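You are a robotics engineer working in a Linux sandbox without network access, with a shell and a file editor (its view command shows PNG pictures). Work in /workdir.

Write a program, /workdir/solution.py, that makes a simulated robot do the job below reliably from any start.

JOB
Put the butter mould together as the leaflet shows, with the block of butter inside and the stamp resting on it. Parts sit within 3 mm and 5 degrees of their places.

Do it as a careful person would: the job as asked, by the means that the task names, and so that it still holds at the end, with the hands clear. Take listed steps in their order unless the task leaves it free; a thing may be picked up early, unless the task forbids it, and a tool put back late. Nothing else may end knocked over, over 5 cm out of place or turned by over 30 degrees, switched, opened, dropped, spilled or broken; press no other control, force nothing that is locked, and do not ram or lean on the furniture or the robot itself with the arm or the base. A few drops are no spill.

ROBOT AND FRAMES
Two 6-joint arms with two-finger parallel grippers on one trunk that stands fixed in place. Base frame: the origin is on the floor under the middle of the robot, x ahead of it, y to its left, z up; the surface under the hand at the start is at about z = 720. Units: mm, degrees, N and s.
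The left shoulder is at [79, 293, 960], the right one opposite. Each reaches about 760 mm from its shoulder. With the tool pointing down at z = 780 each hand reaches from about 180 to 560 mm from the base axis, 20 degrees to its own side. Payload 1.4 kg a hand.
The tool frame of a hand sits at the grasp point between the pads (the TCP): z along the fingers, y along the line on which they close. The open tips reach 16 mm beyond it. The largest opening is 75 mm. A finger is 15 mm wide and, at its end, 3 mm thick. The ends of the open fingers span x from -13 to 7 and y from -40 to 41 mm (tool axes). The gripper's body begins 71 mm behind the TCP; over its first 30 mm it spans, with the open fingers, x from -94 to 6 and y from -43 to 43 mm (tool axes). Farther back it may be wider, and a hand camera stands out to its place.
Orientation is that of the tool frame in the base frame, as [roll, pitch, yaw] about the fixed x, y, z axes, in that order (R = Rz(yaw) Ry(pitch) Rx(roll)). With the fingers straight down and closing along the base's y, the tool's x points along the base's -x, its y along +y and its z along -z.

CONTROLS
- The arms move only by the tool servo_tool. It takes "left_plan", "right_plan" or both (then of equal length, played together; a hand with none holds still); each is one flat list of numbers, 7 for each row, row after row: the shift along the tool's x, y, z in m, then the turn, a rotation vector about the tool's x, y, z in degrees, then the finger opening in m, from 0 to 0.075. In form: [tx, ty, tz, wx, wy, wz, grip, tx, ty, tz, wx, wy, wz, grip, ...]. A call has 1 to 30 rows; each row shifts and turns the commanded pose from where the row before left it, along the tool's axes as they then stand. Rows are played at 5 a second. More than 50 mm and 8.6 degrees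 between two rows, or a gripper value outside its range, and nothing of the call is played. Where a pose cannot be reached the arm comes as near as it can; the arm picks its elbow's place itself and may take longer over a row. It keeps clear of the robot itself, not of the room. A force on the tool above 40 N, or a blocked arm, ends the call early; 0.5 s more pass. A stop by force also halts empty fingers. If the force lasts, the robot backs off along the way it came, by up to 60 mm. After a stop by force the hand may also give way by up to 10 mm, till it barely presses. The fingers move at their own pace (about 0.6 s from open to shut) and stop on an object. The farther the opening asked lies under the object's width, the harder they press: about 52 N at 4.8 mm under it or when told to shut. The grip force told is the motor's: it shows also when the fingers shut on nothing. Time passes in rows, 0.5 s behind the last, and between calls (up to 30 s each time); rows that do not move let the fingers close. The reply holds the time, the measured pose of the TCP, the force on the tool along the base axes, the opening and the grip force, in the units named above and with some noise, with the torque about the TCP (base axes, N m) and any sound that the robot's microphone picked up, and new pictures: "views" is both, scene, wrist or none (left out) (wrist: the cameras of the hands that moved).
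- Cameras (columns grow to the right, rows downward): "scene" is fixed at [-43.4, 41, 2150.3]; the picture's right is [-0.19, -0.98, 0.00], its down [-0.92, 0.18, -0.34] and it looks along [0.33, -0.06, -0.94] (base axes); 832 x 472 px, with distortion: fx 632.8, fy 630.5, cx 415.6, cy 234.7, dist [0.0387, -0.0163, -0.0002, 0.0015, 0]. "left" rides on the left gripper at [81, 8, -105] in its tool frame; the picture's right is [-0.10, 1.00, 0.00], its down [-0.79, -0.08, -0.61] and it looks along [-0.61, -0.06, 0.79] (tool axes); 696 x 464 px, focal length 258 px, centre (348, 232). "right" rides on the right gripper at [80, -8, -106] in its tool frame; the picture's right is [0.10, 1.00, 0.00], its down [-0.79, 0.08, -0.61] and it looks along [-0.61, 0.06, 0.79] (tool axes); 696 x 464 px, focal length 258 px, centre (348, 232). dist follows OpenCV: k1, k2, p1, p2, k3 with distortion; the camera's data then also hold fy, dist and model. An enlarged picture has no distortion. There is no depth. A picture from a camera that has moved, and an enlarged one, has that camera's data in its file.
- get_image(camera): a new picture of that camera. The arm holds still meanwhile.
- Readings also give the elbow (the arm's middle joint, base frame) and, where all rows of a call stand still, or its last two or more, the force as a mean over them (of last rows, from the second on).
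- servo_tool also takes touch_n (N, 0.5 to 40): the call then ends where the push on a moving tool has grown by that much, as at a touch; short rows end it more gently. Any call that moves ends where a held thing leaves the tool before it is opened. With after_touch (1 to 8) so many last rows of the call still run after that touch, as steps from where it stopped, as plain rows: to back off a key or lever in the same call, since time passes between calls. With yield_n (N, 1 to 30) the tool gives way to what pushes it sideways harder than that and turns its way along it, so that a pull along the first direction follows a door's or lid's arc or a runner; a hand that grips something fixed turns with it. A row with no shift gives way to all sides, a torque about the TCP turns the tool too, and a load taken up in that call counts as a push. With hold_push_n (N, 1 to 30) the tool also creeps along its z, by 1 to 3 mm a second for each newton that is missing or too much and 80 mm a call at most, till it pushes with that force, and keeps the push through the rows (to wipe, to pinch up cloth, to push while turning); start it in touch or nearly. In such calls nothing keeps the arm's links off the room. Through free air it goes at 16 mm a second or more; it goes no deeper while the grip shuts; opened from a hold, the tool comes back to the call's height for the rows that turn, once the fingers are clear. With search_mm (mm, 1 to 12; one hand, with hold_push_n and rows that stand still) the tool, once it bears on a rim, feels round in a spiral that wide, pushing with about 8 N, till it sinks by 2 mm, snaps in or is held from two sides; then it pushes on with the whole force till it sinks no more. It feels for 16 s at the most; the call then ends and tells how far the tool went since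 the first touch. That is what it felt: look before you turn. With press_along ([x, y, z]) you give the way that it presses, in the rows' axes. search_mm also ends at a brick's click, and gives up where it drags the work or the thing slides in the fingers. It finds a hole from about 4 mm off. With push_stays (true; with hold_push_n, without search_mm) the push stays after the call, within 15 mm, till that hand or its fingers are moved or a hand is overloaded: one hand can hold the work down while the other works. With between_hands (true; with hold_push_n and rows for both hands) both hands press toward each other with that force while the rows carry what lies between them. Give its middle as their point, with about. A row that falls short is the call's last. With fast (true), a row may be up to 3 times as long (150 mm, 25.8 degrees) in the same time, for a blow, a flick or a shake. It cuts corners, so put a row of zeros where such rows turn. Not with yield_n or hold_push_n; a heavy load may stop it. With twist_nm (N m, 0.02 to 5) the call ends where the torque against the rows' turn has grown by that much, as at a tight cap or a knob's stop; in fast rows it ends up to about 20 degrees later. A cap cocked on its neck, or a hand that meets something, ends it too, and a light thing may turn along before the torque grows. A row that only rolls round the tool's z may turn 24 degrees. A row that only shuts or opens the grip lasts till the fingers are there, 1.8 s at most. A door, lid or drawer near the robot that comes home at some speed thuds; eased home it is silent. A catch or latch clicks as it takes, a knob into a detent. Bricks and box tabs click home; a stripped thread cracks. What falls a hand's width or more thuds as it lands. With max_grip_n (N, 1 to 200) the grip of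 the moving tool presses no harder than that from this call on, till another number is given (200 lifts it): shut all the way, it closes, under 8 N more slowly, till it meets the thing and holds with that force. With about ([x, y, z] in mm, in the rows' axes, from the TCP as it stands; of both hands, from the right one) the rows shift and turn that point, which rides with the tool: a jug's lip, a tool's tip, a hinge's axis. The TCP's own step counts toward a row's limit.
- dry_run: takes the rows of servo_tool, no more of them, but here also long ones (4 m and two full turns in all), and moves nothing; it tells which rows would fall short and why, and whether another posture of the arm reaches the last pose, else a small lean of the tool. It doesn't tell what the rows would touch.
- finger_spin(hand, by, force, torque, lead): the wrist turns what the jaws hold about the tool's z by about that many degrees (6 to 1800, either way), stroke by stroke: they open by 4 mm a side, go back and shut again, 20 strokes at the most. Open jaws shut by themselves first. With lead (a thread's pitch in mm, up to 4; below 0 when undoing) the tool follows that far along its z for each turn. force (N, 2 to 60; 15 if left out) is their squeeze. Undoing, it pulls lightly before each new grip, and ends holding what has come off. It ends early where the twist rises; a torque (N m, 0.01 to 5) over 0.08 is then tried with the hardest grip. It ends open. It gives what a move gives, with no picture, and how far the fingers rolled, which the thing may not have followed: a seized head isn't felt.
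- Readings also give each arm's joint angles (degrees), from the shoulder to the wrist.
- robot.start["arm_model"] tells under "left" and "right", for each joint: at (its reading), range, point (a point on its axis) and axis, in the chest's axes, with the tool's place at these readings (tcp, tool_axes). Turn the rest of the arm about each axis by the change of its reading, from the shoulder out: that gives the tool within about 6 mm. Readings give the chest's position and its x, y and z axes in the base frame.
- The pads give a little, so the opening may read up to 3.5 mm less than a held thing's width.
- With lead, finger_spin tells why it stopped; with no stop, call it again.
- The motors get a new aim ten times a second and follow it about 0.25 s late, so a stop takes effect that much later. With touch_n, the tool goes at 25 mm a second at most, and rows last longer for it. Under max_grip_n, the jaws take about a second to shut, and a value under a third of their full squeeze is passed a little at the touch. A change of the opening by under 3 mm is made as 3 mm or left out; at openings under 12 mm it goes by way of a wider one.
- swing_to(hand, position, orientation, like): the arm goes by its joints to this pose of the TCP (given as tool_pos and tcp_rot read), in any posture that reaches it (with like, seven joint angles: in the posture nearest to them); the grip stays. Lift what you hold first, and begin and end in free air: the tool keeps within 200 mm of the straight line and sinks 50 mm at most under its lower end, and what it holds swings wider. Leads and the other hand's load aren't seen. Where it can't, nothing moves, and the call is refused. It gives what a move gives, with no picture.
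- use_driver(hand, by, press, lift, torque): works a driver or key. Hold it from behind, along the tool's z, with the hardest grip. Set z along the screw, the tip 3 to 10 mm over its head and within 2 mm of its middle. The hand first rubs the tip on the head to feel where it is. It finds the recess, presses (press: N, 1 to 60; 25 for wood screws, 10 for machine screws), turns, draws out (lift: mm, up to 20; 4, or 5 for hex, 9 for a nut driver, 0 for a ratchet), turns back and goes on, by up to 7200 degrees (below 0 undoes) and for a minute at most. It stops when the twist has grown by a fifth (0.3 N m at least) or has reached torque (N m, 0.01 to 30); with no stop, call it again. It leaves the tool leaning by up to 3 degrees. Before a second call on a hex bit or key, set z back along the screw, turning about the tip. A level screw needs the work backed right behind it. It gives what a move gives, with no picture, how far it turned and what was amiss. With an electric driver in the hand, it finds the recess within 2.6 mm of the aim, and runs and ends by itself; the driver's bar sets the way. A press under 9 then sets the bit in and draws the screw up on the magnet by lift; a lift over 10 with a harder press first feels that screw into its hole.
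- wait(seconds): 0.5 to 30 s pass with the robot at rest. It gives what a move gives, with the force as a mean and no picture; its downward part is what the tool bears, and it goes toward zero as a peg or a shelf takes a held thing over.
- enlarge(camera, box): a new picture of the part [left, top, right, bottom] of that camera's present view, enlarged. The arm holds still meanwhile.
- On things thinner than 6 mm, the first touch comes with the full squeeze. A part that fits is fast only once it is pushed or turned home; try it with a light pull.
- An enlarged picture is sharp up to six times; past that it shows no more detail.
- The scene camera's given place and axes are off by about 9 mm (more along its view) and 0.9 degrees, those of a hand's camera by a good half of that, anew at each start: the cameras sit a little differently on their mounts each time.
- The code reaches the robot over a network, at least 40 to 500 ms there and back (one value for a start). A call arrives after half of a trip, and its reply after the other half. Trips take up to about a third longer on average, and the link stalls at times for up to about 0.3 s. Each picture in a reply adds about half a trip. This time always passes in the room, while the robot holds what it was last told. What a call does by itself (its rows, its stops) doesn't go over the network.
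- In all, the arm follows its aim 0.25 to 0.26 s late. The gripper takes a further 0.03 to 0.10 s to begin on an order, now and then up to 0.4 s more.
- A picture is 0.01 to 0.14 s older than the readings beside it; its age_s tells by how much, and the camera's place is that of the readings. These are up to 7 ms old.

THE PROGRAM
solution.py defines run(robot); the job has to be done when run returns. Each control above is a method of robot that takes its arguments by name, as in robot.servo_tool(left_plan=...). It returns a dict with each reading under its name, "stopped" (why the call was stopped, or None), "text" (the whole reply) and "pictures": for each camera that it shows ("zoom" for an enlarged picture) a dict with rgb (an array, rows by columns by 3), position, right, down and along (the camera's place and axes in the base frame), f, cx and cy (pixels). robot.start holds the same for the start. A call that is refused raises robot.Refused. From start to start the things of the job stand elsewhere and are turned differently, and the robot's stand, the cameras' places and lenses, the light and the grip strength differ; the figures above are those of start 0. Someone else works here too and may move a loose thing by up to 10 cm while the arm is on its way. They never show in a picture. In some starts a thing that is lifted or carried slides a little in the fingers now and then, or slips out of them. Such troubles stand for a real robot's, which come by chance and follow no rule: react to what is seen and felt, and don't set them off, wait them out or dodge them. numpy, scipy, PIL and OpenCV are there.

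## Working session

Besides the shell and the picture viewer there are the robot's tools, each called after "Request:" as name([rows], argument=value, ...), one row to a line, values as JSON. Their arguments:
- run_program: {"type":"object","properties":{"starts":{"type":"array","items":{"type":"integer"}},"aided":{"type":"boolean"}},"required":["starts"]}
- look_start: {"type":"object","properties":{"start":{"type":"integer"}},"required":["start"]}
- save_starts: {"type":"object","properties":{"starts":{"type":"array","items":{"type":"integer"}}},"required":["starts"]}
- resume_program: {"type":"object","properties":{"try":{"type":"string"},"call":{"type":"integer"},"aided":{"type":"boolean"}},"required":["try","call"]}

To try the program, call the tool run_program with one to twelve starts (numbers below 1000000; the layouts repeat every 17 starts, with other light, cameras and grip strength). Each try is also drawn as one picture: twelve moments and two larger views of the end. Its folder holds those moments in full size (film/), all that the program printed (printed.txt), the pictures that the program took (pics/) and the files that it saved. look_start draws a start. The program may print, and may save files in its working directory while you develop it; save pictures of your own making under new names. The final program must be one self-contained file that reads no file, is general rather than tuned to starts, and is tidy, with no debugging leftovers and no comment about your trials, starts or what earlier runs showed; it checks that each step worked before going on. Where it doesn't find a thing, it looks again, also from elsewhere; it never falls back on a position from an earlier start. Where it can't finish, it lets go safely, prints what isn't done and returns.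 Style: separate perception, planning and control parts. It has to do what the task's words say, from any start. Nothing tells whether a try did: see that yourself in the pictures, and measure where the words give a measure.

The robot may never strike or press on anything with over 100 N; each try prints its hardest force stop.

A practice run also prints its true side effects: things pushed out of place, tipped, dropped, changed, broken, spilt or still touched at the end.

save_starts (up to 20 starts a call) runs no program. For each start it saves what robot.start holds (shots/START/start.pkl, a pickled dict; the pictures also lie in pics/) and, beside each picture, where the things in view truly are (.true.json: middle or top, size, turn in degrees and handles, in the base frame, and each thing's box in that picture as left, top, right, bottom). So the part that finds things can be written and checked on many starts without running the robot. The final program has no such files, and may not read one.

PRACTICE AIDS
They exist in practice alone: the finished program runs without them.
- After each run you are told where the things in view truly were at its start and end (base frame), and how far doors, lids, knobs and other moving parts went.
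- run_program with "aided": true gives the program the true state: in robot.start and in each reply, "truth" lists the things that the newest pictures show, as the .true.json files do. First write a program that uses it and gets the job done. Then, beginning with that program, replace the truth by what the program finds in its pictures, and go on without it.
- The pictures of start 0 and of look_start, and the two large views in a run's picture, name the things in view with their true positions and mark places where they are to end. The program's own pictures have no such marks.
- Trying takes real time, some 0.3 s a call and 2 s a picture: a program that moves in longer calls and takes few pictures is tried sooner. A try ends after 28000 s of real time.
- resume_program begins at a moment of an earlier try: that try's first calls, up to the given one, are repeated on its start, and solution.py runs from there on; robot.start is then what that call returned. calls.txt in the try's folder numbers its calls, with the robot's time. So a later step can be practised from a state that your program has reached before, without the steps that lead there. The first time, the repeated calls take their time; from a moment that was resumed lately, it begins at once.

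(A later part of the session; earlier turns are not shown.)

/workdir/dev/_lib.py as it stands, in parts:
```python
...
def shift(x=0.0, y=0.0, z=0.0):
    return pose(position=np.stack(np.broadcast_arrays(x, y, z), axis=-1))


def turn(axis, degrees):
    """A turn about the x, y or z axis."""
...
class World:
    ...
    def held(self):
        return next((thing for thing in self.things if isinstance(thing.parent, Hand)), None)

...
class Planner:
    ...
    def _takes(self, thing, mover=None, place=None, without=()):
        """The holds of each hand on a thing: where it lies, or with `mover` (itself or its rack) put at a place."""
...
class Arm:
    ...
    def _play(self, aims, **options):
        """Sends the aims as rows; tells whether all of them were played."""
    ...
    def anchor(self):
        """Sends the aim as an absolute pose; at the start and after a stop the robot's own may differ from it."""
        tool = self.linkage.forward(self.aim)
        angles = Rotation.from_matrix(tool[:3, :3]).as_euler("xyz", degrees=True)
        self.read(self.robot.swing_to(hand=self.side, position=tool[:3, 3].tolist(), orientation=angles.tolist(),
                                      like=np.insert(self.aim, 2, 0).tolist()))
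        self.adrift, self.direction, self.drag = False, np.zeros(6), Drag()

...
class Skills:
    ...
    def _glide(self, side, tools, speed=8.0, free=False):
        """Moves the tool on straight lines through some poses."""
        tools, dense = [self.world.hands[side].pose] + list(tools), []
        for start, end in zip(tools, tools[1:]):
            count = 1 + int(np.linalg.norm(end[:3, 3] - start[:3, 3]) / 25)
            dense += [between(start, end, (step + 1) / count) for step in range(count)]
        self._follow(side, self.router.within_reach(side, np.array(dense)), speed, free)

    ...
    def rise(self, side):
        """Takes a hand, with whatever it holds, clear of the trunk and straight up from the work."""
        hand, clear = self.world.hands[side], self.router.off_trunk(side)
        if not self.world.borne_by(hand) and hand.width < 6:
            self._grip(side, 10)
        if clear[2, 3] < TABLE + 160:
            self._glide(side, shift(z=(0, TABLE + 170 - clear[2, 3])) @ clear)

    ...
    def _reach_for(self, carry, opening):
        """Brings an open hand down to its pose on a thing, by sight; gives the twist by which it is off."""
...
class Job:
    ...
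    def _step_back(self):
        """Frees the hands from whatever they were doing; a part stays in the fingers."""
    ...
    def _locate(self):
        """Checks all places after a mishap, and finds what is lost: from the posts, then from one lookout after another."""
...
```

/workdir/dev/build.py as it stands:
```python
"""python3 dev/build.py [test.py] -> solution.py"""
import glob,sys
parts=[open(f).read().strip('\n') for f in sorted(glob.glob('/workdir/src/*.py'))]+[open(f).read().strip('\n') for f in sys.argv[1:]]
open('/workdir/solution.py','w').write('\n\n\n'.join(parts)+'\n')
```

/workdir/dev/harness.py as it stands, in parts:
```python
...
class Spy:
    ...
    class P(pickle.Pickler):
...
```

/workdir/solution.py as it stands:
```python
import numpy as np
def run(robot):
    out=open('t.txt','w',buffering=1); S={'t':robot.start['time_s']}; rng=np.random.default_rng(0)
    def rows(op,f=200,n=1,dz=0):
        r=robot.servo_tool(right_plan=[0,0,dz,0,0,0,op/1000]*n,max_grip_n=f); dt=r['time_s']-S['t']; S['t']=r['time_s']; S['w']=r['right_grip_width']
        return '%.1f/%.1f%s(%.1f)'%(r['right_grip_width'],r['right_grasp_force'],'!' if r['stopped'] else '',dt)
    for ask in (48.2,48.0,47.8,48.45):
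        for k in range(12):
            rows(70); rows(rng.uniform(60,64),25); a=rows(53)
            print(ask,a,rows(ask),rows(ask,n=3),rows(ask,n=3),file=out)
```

```bash
cd /workdir && for d in runs/061*; do echo $d; cat $d/t.txt; done
```

```text
runs/061_start1048
48.2 52.9/0.2(1.3) 48.4/3.0!(1.0) 48.2/3.3(1.2) 48.2/2.9(1.2)
48.2 53.5/0.1(1.0) 47.3/7.2!(1.0) 47.3/6.8(1.2) 47.3/6.9(1.3)
48.2 53.2/0.1(0.8) 48.7/2.8(1.0) 48.7/3.3(1.2) 48.7/2.9(1.2)
48.2 52.6/0.1(1.1) 47.3/6.6(1.2) 47.3/6.4(1.2) 47.3/6.8(1.2)
48.2 53.2/0.0(1.0) 48.7/2.4(1.0) 48.7/2.3(1.3) 48.7/2.0(1.2)
48.2 52.6/0.0(0.8) 47.6/6.2(1.2) 47.3/5.7(1.2) 47.3/6.4(1.2)
48.2 53.5/0.1(1.2) 47.3/7.1(0.8) 47.3/6.6(1.2) 47.3/7.5(1.2)
48.2 53.2/0.1(1.0) 48.7/2.9(0.9) 48.7/2.3(1.2) 48.7/2.2(1.2)
48.2 52.6/0.1(0.8) 47.3/7.1(0.8) 47.3/6.7(1.2) 47.3/6.2(1.2)
48.2 53.2/0.0(1.0) 48.7/2.1(0.8) 48.7/2.2(1.2) 48.7/2.1(1.2)
48.2 52.6/0.0(0.8) 47.3/6.4(1.2) 47.3/6.3(1.2) 47.3/6.5(1.2)
48.2 52.6/0.1(1.0) 47.3/5.9(1.2) 47.3/6.2(1.2) 47.3/5.7(1.2)
48.0 53.5/0.0(1.0) 47.3/7.0(1.3) 47.3/6.6(1.2) 47.3/6.7(1.2)
48.0 52.6/0.1(0.8) 48.2/3.7(1.0) 48.2/3.2(1.2) 48.2/3.4!(0.6)
48.0 52.9/0.0(1.1) 48.2/2.9(1.0) 48.2/3.0(1.2) 48.2/2.7(1.2)
48.0 53.2/0.1(1.0) 47.3/6.4!(1.1) 47.3/6.3(1.3) 47.3/6.6(1.2)
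48.0 53.2/0.1(0.8) 47.3/7.0!(1.0) 47.3/7.6(1.2) 47.3/7.4(1.2)
48.0 53.2/0.0(1.0) 47.0/8.3!(1.0) 47.0/7.3(1.2) 47.0/7.9(1.2)
48.0 52.9/0.0(1.0) 48.4/2.3(1.0) 48.4/2.9(1.2) 48.4/2.9(1.2)
48.0 53.5/0.1(1.0) 47.3/5.5(1.3) 47.3/6.4(1.2) 47.3/6.2(1.2)
48.0 53.2/0.0(1.0) 47.6/5.8!(1.1) 47.6/5.9(1.2) 47.6/6.4(1.2)
48.0 52.9/0.0(1.0) 48.2/2.8(1.0) 48.2/2.9(1.2) 48.2/3.5(1.2)
48.0 52.9/0.1(1.0) 48.4/2.4(0.8) 48.4/3.0(1.2) 48.4/3.2(1.2)
48.0 53.5/0.1(1.0) 47.3/6.1(1.2) 47.3/6.5(1.2) 47.3/6.8(1.2)
47.8 53.2/0.0(1.0) 47.3/7.1!(1.1) 47.3/6.9(1.3) 47.3/6.7(1.2)
47.8 53.2/0.0(0.8) 47.6/5.9!(1.0) 47.6/5.8(1.2) 47.6/6.2(1.3)
47.8 52.6/0.0(0.8) 48.2/3.7(0.8) 48.2/3.5(1.2) 48.2/3.4(1.2)
47.8 53.2/0.0(1.0) 47.3/6.4!(1.1) 47.3/6.3(1.2) 47.3/6.7(1.2)
47.8 53.2/0.1(0.8) 47.3/6.9(1.2) 47.3/6.6(1.2) 47.0/7.2(1.2)
47.8 53.2/0.1(1.0) 47.6/5.2!(1.0) 47.6/5.8(1.2) 47.6/5.8(1.2)
47.8 53.5/0.1(1.0) 48.2/3.8(1.0) 48.2/3.7(1.2) 48.2/3.7(1.3)
47.8 53.2/0.1(1.2) 47.3/7.8!(1.1) 47.3/6.6(1.2) 47.3/6.9(1.2)
47.8 53.2/0.1(1.0) 47.3/7.2!(1.2) 47.3/7.0(1.2) 47.3/6.7(1.2)
47.8 53.2/0.2(0.8) 47.6/6.1!(1.0) 47.6/5.5(1.2) 47.6/6.6(1.2)
47.8 53.5/0.1(1.0) 48.2/3.9(1.0) 48.2/3.4(1.3) 48.2/3.1(1.2)
47.8 53.2/0.1(0.8) 47.6/5.6!(1.4) 47.6/6.1(1.2) 47.6/5.3(1.2)
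48.45 53.5/0.0(1.0) 48.7/1.6(1.0) 48.7/1.7(1.3) 48.7/1.9(1.2)
48.45 52.9/0.0(0.8) 47.6/5.5(1.0) 47.6/5.3(1.2) 47.6/4.5(1.2)
48.45 52.6/0.0(1.0) 42.0/18.4(0.8) 48.4/0.0(1.2) 48.4/0.0(1.2)
48.45 53.5/0.0(1.1) 48.4/0.0(1.0) 48.4/0.1(1.2) 48.4/0.0(1.2)
48.45 53.5/0.1(1.0) 48.4/0.0(1.0) 48.4/0.1(1.3) 48.4/0.1(1.2)
48.45 53.5/0.0(1.0) 48.4/0.1(0.8) 48.4/0.0(1.2) 48.4/0.0(1.2)
48.45 53.5/0.1(1.1) 48.4/0.2(1.0) 48.4/0.0(1.2) 48.4/0.0(1.2)
48.45 53.5/0.0(1.0) 48.4/0.0(1.0) 48.4/0.0(1.2) 48.4/0.0(1.3)
48.45 53.5/0.2(1.0) 48.4/0.0(1.0) 48.4/0.1(1.2) 48.4/0.0(1.2)
48.45 53.5/0.2(1.1) 48.4/0.0(1.0) 48.4/0.0(1.2) 48.4/0.0(1.2)
48.45 53.5/0.2(1.0) 48.4/0.0(1.0) 48.4/0.1(1.2) 48.4/0.1(1.3)
48.45 53.5/0.2(0.8) 48.4/0.1(0.8) 48.4/0.0(1.2) 48.4/0.1(1.2)
```

```bash
cd /workdir && cat > dev/t_grip4.py <<'EOF'
def run(robot):
    job=Job(Spy(robot)); job._step_back(); job._locate(); w,P,S=job.world,job.planner,job.skills
    b=w.all(BUTTER)[0]
    for _ in range(3):
        takes=P._takes(b)
        side=min(takes,key=lambda s:takes[s].cost.min()); h=takes[side]; i=h.cost.argmin()
        c=Carry(0,b,side,h.taken[i],h.held[i],h.width[i]); arm=S.arms[side]
        try: S._reach_for(c,75); break
        except Mishap as e: job._step_back(); job._locate()
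    out=open('trials.txt','w',buffering=1); F=[]; stops=[0]
    def note():
        stops[0]+=bool(arm.reply['stopped']); return '%.1f/%.1f%s'%(arm.width,arm.reply[side+'_grasp_force'],'!' if arm.reply['stopped'] else '')
    def rows(op,f=200,n=3):
        arm.opening=op; arm._play([arm.aim]*n,max_grip_n=f); return note()
    home=w.hands[side].pose; rng=np.random.default_rng(1)
    for k in range(TRIALS):
        if k%4==2 or arm.adrift:
            try:
                if arm.adrift: S._glide(side,[shift(z=60)@home],20); arm.anchor(); S._glide(side,[shift(z=30)@home],8,True)
                S._glide(side,[home@shift(y=rng.uniform(-3,3))@turn('z',rng.uniform(-3,3))@turn('x',rng.uniform(-2,2))],6)
            except (Mishap,robot.Refused): pass
        w0=arm.width; ask=w0-round(w0-47.75)+0.4; o=[rows(ask)]; F.append(arm.reply[side+'_grasp_force'])
        if k%8==1: o.append(rows(ask,n=30))
        bad=F[-1]<1.0 or arm.width<45
        print(w0,'%.1f'%ask,*o,file=out); rows(75,200,1)
        if bad: break
    print('trials',k+1,'BROKEN' if bad else 'ok','F',np.percentile(F,[0,10,50,90,100]),'stops',stops[0]); S.rise(side)
EOF
printf 'MAXCALLS=2000\nTRIALS=120\n' > /tmp/cap2.py; python3 dev/build.py dev/harness.py dev/t_grip4.py /tmp/cap2.py
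```

```text
(no output)
```

Request:
run_program(starts=[1048,1041,1042,1043,1014,0,13,10], aided=true)

```text
start 1048: the program ran to its end; ended at 663 s after 410 calls; force stops 0; side effects: none; picture: runs/062_start1048/film.png
truly, at the start (base frame, mm): butter mould base middle [530.0, -120.0, 731.0], turned -121.0 degrees; grooved side board middle [691.0, 196.0, 763.0], turned -68.0 degrees; dark end board middle [497.0, 141.0, 758.0], turned -91.0 degrees; grooved side board middle [617.0, 165.0, 763.0], turned -68.0 degrees; dark end board middle [498.0, 201.0, 758.0], turned -91.0 degrees; mould hoop middle [605.0, -445.0, 728.0], turned -83.0 degrees; block of cold butter middle [358.0, -274.0, 743.0], turned 87.0 degrees; butter stamp middle [475.0, -516.0, 749.0], turned -91.0 degrees; butter slab middle [444.0, -338.0, 725.0], turned -92.0 degrees; short board rack middle [498.0, 171.0, 732.0], turned -1.0 degrees
truly, at the end (base frame, mm): butter mould base middle [530.0, -120.0, 731.0], turned -121.0 degrees; grooved side board middle [691.0, 196.0, 763.0], turned -68.0 degrees; dark end board middle [497.0, 141.0, 758.0], turned -91.0 degrees; grooved side board middle [617.0, 165.0, 763.0], turned -68.0 degrees; dark end board middle [498.0, 201.0, 758.0], turned -91.0 degrees; mould hoop middle [605.0, -445.0, 728.0], turned -83.0 degrees; block of cold butter middle [359.0, -272.0, 743.0], turned 89.0 degrees; butter stamp middle [475.0, -516.0, 749.0], turned -91.0 degrees; butter slab middle [444.0, -338.0, 725.0], turned -92.0 degrees; short board rack middle [498.0, 171.0, 732.0], turned -1.0 degrees
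trials 120 ok F [2.6 2.9 3.8 5.  7.2] stops 26

start 1041: the program ran to its end; ended at 635 s after 413 calls; force stops 0; side effects: none; picture: runs/062_start1041/film.png
truly, at the start (base frame, mm): butter mould base middle [485.0, 19.0, 731.0], turned 172.0 degrees; grooved side board middle [608.0, 262.0, 763.0], turned -100.0 degrees; dark end board middle [397.0, 165.0, 758.0], turned -58.0 degrees; grooved side board middle [530.0, 276.0, 763.0], turned -100.0 degrees; dark end board middle [366.0, 216.0, 758.0], turned -58.0 degrees; mould hoop middle [553.0, -147.0, 728.0], turned -2.0 degrees; block of cold butter middle [488.0, -282.0, 743.0], turned 58.0 degrees; butter stamp middle [404.0, -434.0, 749.0], turned -43.0 degrees; short board rack middle [382.0, 190.0, 732.0], turned 32.0 degrees; butter slab middle [397.0, -194.0, 725.0], turned -89.0 degrees; long board rack middle [569.0, 269.0, 732.0], turned -100.0 degrees
truly, at the end (base frame, mm): butter mould base middle [485.0, 19.0, 731.0], turned 172.0 degrees; grooved side board middle [608.0, 262.0, 763.0], turned -100.0 degrees; dark end board middle [397.0, 165.0, 758.0], turned -58.0 degrees; grooved side board middle [530.0, 276.0, 763.0], turned -100.0 degrees; dark end board middle [366.0, 216.0, 758.0], turned -58.0 degrees; mould hoop middle [553.0, -147.0, 728.0], turned -2.0 degrees; block of cold butter middle [488.0, -279.0, 743.0], turned 58.0 degrees; butter stamp middle [404.0, -434.0, 749.0], turned -43.0 degrees; butter slab middle [397.0, -194.0, 725.0], turned -89.0 degrees; short board rack middle [382.0, 190.0, 732.0], turned 32.0 degrees; long board rack middle [569.0, 269.0, 732.0], turned -100.0 degrees
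trials 120 ok F [2.4 2.8 3.8 5.3 6.9] stops 28

start 1042: the program ran to its end; ended at 648 s after 396 calls; force stops 0; side effects: none; picture: runs/062_start1042/film.png
truly, at the start (base frame, mm): butter mould base middle [434.0, 125.0, 731.0], turned -170.0 degrees; grooved side board middle [540.0, 369.0, 763.0], turned -62.0 degrees; dark end board middle [358.0, 270.0, 758.0], turned -90.0 degrees; grooved side board middle [470.0, 331.0, 763.0], turned -62.0 degrees; dark end board middle [358.0, 330.0, 758.0], turned -90.0 degrees; mould hoop middle [562.0, -239.0, 728.0], turned 94.0 degrees; block of cold butter middle [492.0, -31.0, 743.0], turned -79.0 degrees; butter stamp middle [400.0, -344.0, 749.0], turned 103.0 degrees; short board rack middle [358.0, 300.0, 732.0], turned 0.0 degrees; butter slab middle [381.0, -191.0, 725.0], turned -85.0 degrees; long board rack middle [505.0, 350.0, 732.0], turned -62.0 degrees
truly, at the end (base frame, mm): butter mould base middle [434.0, 125.0, 731.0], turned -170.0 degrees; grooved side board middle [540.0, 369.0, 763.0], turned -62.0 degrees; dark end board middle [358.0, 270.0, 758.0], turned -90.0 degrees; grooved side board middle [470.0, 331.0, 763.0], turned -62.0 degrees; dark end board middle [358.0, 330.0, 758.0], turned -90.0 degrees; mould hoop middle [562.0, -239.0, 728.0], turned 94.0 degrees; block of cold butter middle [487.0, -22.0, 743.0], turned -80.0 degrees; butter stamp middle [400.0, -344.0, 749.0], turned 103.0 degrees; butter slab middle [381.0, -191.0, 725.0], turned -85.0 degrees; short board rack middle [358.0, 300.0, 732.0], turned 0.0 degrees; butter mould leaflet middle [758.0, 68.0, 853.0], turned -79.0 degrees; long board rack middle [505.0, 350.0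, 732.0], turned -62.0 degrees
trials 120 ok F [2.2 2.9 3.9 4.7 5.3] stops 21

start 1043: the program ran to its end; ended at 692 s after 412 calls; force stops 0; side effects: none; picture: runs/062_start1043/film.png
truly, at the start (base frame, mm): butter mould base middle [443.0, 58.0, 731.0], turned 149.0 degrees; grooved side board middle [688.0, 313.0, 763.0], turned -77.0 degrees; dark end board middle [322.0, 254.0, 758.0], turned -93.0 degrees; grooved side board middle [610.0, 295.0, 763.0], turned -77.0 degrees; dark end board middle [325.0, 314.0, 758.0], turned -93.0 degrees; mould hoop middle [344.0, -379.0, 728.0], turned -69.0 degrees; block of cold butter middle [590.0, -128.0, 743.0], turned 140.0 degrees; butter stamp middle [550.0, -258.0, 749.0], turned 62.0 degrees; short board rack middle [323.0, 284.0, 732.0], turned -3.0 degrees; butter slab middle [349.0, -198.0, 725.0], turned -93.0 degrees; long board rack middle [649.0, 304.0, 732.0], turned -77.0 degrees
truly, at the end (base frame, mm): butter mould base middle [443.0, 58.0, 731.0], turned 149.0 degrees; grooved side board middle [688.0, 313.0, 763.0], turned -77.0 degrees; dark end board middle [322.0, 254.0, 758.0], turned -93.0 degrees; grooved side board middle [610.0, 295.0, 763.0], turned -77.0 degrees; dark end board middle [325.0, 314.0, 758.0], turned -93.0 degrees; mould hoop middle [344.0, -379.0, 728.0], turned -69.0 degrees; block of cold butter middle [593.0, -133.0, 743.0], turned 141.0 degrees; butter stamp middle [550.0, -258.0, 749.0], turned 62.0 degrees; butter mould leaflet middle [780.0, -77.0, 853.0], turned -91.0 degrees; short board rack middle [323.0, 284.0, 732.0], turned -3.0 degrees; butter slab middle [349.0, -198.0, 725.0], turned -93.0 degrees; long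 board rack middle [649.0, 304.0, 732.0], turned -77.0 degrees
trials 120 ok F [2.5 3.1 4.1 5.3 8.2] stops 27

start 1014: the program ran to its end; ended at 186 s after 103 calls; force stops 0; side effects: bm butter broken; picture: runs/062_start1014/film.png
truly, at the start (base frame, mm): butter mould base middle [530.0, -120.0, 731.0], turned -121.0 degrees; grooved side board middle [691.0, 196.0, 763.0], turned -68.0 degrees; dark end board middle [497.0, 141.0, 758.0], turned -91.0 degrees; grooved side board middle [617.0, 165.0, 763.0], turned -68.0 degrees; dark end board middle [498.0, 201.0, 758.0], turned -91.0 degrees; mould hoop middle [605.0, -445.0, 728.0], turned -83.0 degrees; block of cold butter middle [358.0, -274.0, 743.0], turned 87.0 degrees; butter stamp middle [475.0, -516.0, 749.0], turned -91.0 degrees; butter slab middle [444.0, -338.0, 725.0], turned -92.0 degrees; short board rack middle [498.0, 171.0, 732.0], turned -1.0 degrees
truly, at the end (base frame, mm): butter mould base middle [530.0, -120.0, 731.0], turned -121.0 degrees; grooved side board middle [691.0, 196.0, 763.0], turned -68.0 degrees; dark end board middle [497.0, 141.0, 758.0], turned -91.0 degrees; grooved side board middle [617.0, 165.0, 763.0], turned -68.0 degrees; dark end board middle [498.0, 201.0, 758.0], turned -91.0 degrees; mould hoop middle [605.0, -445.0, 728.0], turned -83.0 degrees; block of cold butter middle [359.0, -273.0, 743.0], turned 90.0 degrees; butter stamp middle [475.0, -516.0, 749.0], turned -91.0 degrees; butter slab middle [444.0, -338.0, 725.0], turned -92.0 degrees; short board rack middle [498.0, 171.0, 732.0], turned -1.0 degrees
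trials 22 BROKEN F [0.1 2.7 4.2 5.2 8.2] stops 7

start 0: the program ran to its end; ended at 127 s after 72 calls; force stops 0; side effects: bm butter broken; picture: runs/062_start0/film.png
truly, at the start (base frame, mm): butter mould base middle [416.0, -8.0, 731.0], turned -6.0 degrees; grooved side board middle [656.0, 289.0, 763.0], turned -67.0 degrees; dark end board middle [369.0, 131.0, 758.0], turned -116.0 degrees; grooved side board middle [582.0, 258.0, 763.0], turned -67.0 degrees; dark end board middle [395.0, 185.0, 758.0], turned -116.0 degrees; mould hoop middle [563.0, -204.0, 728.0], turned -105.0 degrees; block of cold butter middle [334.0, -241.0, 753.0], turned 93.0 degrees; butter stamp middle [504.0, -473.0, 749.0], turned 121.0 degrees; short board rack middle [382.0, 158.0, 732.0], turned -26.0 degrees; butter slab middle [358.0, -213.0, 725.0], turned -100.0 degrees; long board rack middle [619.0, 273.0, 732.0], turned -67.0 degrees
truly, at the end (base frame, mm): butter mould base middle [416.0, -8.0, 731.0], turned -6.0 degrees; grooved side board middle [656.0, 289.0, 763.0], turned -67.0 degrees; dark end board middle [369.0, 131.0, 758.0], turned -116.0 degrees; grooved side board middle [582.0, 258.0, 763.0], turned -67.0 degrees; dark end board middle [395.0, 185.0, 758.0], turned -116.0 degrees; mould hoop middle [563.0, -204.0, 728.0], turned -105.0 degrees; block of cold butter middle [336.0, -241.0, 753.0], turned 91.0 degrees; butter stamp middle [504.0, -473.0, 749.0], turned 121.0 degrees; butter slab middle [358.0, -213.0, 725.0], turned -100.0 degrees; short board rack middle [382.0, 158.0, 732.0], turned -26.0 degrees; long board rack middle [619.0, 273.0, 732.0], turned -67.0 degrees
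trials 13 BROKEN F [0.  2.7 5.2 6.7 6.8] stops 4

start 13: the program ran to its end; ended at 529 s after 350 calls; force stops 0; side effects: none; picture: runs/062_start13/film.png
truly, at the start (base frame, mm): butter mould base middle [529.0, -204.0, 731.0], turned -48.0 degrees; grooved side board middle [761.0, -21.0, 763.0], turned -162.0 degrees; dark end board middle [549.0, 64.0, 758.0], turned -148.0 degrees; grooved side board middle [736.0, 55.0, 763.0], turned -162.0 degrees; dark end board middle [600.0, 96.0, 758.0], turned -148.0 degrees; mould hoop middle [352.0, -561.0, 728.0], turned -72.0 degrees; block of cold butter middle [297.0, -120.0, 743.0], turned 67.0 degrees; butter stamp middle [392.0, -395.0, 749.0], turned -153.0 degrees; butter slab middle [271.0, -273.0, 725.0], turned -130.0 degrees; short board rack middle [575.0, 80.0, 732.0], turned -58.0 degrees
truly, at the end (base frame, mm): butter mould base middle [529.0, -204.0, 731.0], turned -48.0 degrees; grooved side board middle [761.0, -21.0, 763.0], turned -162.0 degrees; dark end board middle [549.0, 64.0, 758.0], turned -148.0 degrees; grooved side board middle [736.0, 55.0, 763.0], turned -162.0 degrees; dark end board middle [600.0, 96.0, 758.0], turned -148.0 degrees; mould hoop middle [352.0, -561.0, 728.0], turned -72.0 degrees; block of cold butter middle [336.0, -152.0, 743.0], turned 65.0 degrees; butter stamp middle [392.0, -395.0, 749.0], turned -153.0 degrees; butter slab middle [271.0, -273.0, 725.0], turned -130.0 degrees; short board rack middle [575.0, 80.0, 732.0], turned -58.0 degrees
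trials 120 ok F [2.3 2.8 3.5 4.3 5.6] stops 8

start 10: the program crashed; ended at 299 s after 93 calls; force stops 0; side effects: none; picture: runs/062_start10/film.png
truly, at the start (base frame, mm): butter mould base middle [456.0, 2.0, 731.0], turned -119.0 degrees; grooved side board middle [535.0, 302.0, 763.0], turned -85.0 degrees; dark end board middle [351.0, 225.0, 758.0], turned -82.0 degrees; grooved side board middle [455.0, 296.0, 763.0], turned -85.0 degrees; dark end board middle [343.0, 284.0, 758.0], turned -82.0 degrees; mould hoop middle [490.0, -351.0, 728.0], turned 87.0 degrees; block of cold butter middle [346.0, -190.0, 753.0], turned 8.0 degrees; butter stamp middle [300.0, -522.0, 749.0], turned -165.0 degrees; butter slab middle [337.0, -236.0, 725.0], turned -89.0 degrees; short board rack middle [347.0, 255.0, 732.0], turned 8.0 degrees; long board rack middle [495.0, 299.0, 732.0], turned -85.0 degrees
truly, at the end (base frame, mm): butter mould base middle [456.0, 2.0, 731.0], turned -119.0 degrees; grooved side board middle [535.0, 302.0, 763.0], turned -85.0 degrees; dark end board middle [351.0, 225.0, 758.0], turned -82.0 degrees; grooved side board middle [455.0, 296.0, 763.0], turned -85.0 degrees; dark end board middle [343.0, 284.0, 758.0], turned -82.0 degrees; mould hoop middle [490.0, -351.0, 728.0], turned 87.0 degrees; block of cold butter middle [346.0, -190.0, 753.0], turned 8.0 degrees; butter stamp middle [300.0, -522.0, 749.0], turned -165.0 degrees; butter slab middle [337.0, -236.0, 725.0], turned -89.0 degrees; short board rack middle [347.0, 255.0, 732.0], turned 8.0 degrees; long board rack middle [495.0, 299.0, 732.0], turned -85.0 degrees
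Traceback (most recent call last):
  File "solution.py", line 2737, in run
    job=Job(Spy(robot)); job._step_back(); job._locate(); w,P,S=job.world,job.planner,job.skills
                                           ~~~~~~~~~~~^^
  File "solution.py", line 2584, in _locate
    raise Mishap(f"the {self._missing()[0].name} is nowhere to be seen")
<run_path>.Mishap: the stamp is nowhere to be seen
```

```bash
cd /workdir && wc -l src/*.py && cat runs/062_start10/log.txt | head -60 && ls runs/062_start10 | grep -v state_ | head -40
```

```text
    18 src/00_head.py
   114 src/10_geometry.py
    78 src/20_shape.py
    56 src/22_linkage.py
    52 src/24_hand.py
    31 src/25_room.py
   205 src/26_parts.py
   276 src/30_fit.py
   204 src/35_detect.py
   448 src/40_world.py
    74 src/60_routes.py
   430 src/62_plan.py
   127 src/70_arm.py
   351 src/80_skills.py
   118 src/90_job.py
  2582 total
[0 0s] calibrate left True
[0 0s] calibrate right True
[0 0s]  > rise
[0 0s]  > rise
[7 9s]  find base False   
[7 9s]  find long rack False   
[7 9s]  find short rack False   
[8 9s]    look 1 s H=0.74 H(-32,-113,0)
[8 9s]  find hoop True [ 458.2 -463.8  720. ] -90 tilt 0 (-32,-113,0)
[8 9s]    look 2 s H=0.84 H(-32,-113,0)
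[8 9s]    look 3 l H=0.47 H(-32,-113,0)
[8 9s]    look 4 l H=0.45 H(-32,-113,0)
[8 9s]    look 5 r H=0.57 H(-6,-84,0)
[8 9s]    look 6 r H=0.52 H(-47,-133,-0)
[9 9s]    look 7 l B=0.80 B(-30,-12,0)
[9 9s]  find base True [426.3 -10.4 720. ] -121 tilt 0 (-30,-12,0)
[10 9s]    look 8 l LR=0.73 S=0.87 S=0.89 LR(-19,-15,-0) S(-19,-16,-0)
[10 9s]  find long rack True [476.2 284.5 719.9] 93 tilt 0 (-19,-15,-0)
[10 9s]  find short rack False   
[10 9s]  find leaflet False   
[10 9s]  find butter False   
[13 9s]    look 9 s St=0.48 St(56,792,0)
[13 9s]    look 10 l St=0.30 St(56,792,0)
[13 9s]    look 11 r St=0.63 St(56,790,0)
[13 9s]  find stamp True [355.6 268.5 720. ] -179 tilt 0 (56,790,0)
[13 9s]  find slab False   
[13 9s]  pail [array([ 818., -664.])]
[13 9s]  survey 14 lost ['short rack', 'leaflet', 'butter', 'slab']
[17 41s]  find short rack False   
[17 41s]    look 15 s B=0.57 LR=0.60 S=0.46 S=0.31 H=0.84 St=0.58 B(-30,-13,0) St(56,791,0)
[17 41s]    look 16 l B=0.78 LR=0.92 S=0.90 S=0.91 H=0.50 St=0.23 B(-25,-15,0) St(60,788,0)
[17 41s]    look 17 r B=0.71 LR=0.75 S=0.88 S=0.89 H=0.36 St=0.62 B(-25,-15,0) St(60,788,0)
[17 41s]  find stamp False   
[17 41s]  find short rack False   
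[17 41s]  find hoop False   
[17 41s]  find leaflet False   
[17 41s]  find butter False   
[18 41s]    look 18 r Sl=0.42 Sl(352,102,0)
[18 41s]  find slab False   
[18 41s]  pail [array([ 818., -664.])]
[18 41s]  survey 21 lost ['short rack', 'hoop', 'leaflet', 'butter', 'slab']
[23 74s]  find short rack False   
[24 74s]    look 22 s H=0.71 H(-32,-112,-0)
[24 74s]  find hoop True [ 457.6 -463.3  720. ] -90 tilt 0 (-32,-112,-0)
[24 74s]    look 23 s B=0.50 LR=0.67 S=- S=- H=0.85 St=0.75 B(-21,-14,0) St(60,784,0)
[24 74s]    look 24 l B=0.85 LR=0.76 S=0.44 S=0.87 H=0.53 St=0.40 B(-24,-15,0) St(60,788,0)
[24 74s]    look 25 r B=0.85 LR=0.85 S=0.92 S=0.90 H=0.36 St=0.58 B(-26,-16,0) St(58,787,0)
[25 74s]    look 26 l SR=0.92 E=0.83 E=0.73 SR(-16,-13,0) E(-17,-13,-0)
[25 74s]  find short rack True [331.1 242.2 720. ] 6 tilt 0 (-16,-13,0)
[25 74s]  find hoop False   
[25 74s]  find leaflet False   
[28 74s]    look 27 s Bu=0.26 Bu(-107,-16,122)
[28 74s]    look 28 l Bu=- Bu(-107,-16,122)
[28 74s]    look 29 r Bu=0.12 Bu(-107,-16,122)
[28 74s]    look 30 s Bu=0.40 Bu(-107,-16,122)
[28 74s]    look 31 l Bu=- Bu(-107,-16,122)
[28 74s]    look 32 r Bu=0.10 Bu(-107,-16,122)
[31 74s]    look 33 s Bu=0.69 Bu(-104,-20,117)
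[31 74s]    look 34 l Bu=- Bu(-104,-20,117)
[31 74s]    look 35 r Bu=0.12 Bu(-104,-20,117)
calls.txt
film
film.png
fit_003.pkl
fit_004.pkl
fit_005.pkl
fit_006.pkl
fit_009.pkl
fit_010.pkl
fit_011.pkl
fit_015.pkl
fit_016.pkl
fit_017.pkl
fit_018.pkl
fit_023.pkl
fit_024.pkl
fit_025.pkl
fit_027.pkl
fit_029.pkl
fit_030.pkl
fit_032.pkl
fit_035.pkl
fit_036.pkl
fit_038.pkl
fit_041.pkl
fit_045.pkl
fit_046.pkl
fit_047.pkl
fit_048.pkl
fit_051.pkl
fit_059.pkl
fit_061.pkl
fit_067.pkl
log.txt
ov_001.jpg
ov_002.jpg
ov_003.jpg
ov_004.jpg
ov_005.jpg
ov_006.jpg
```

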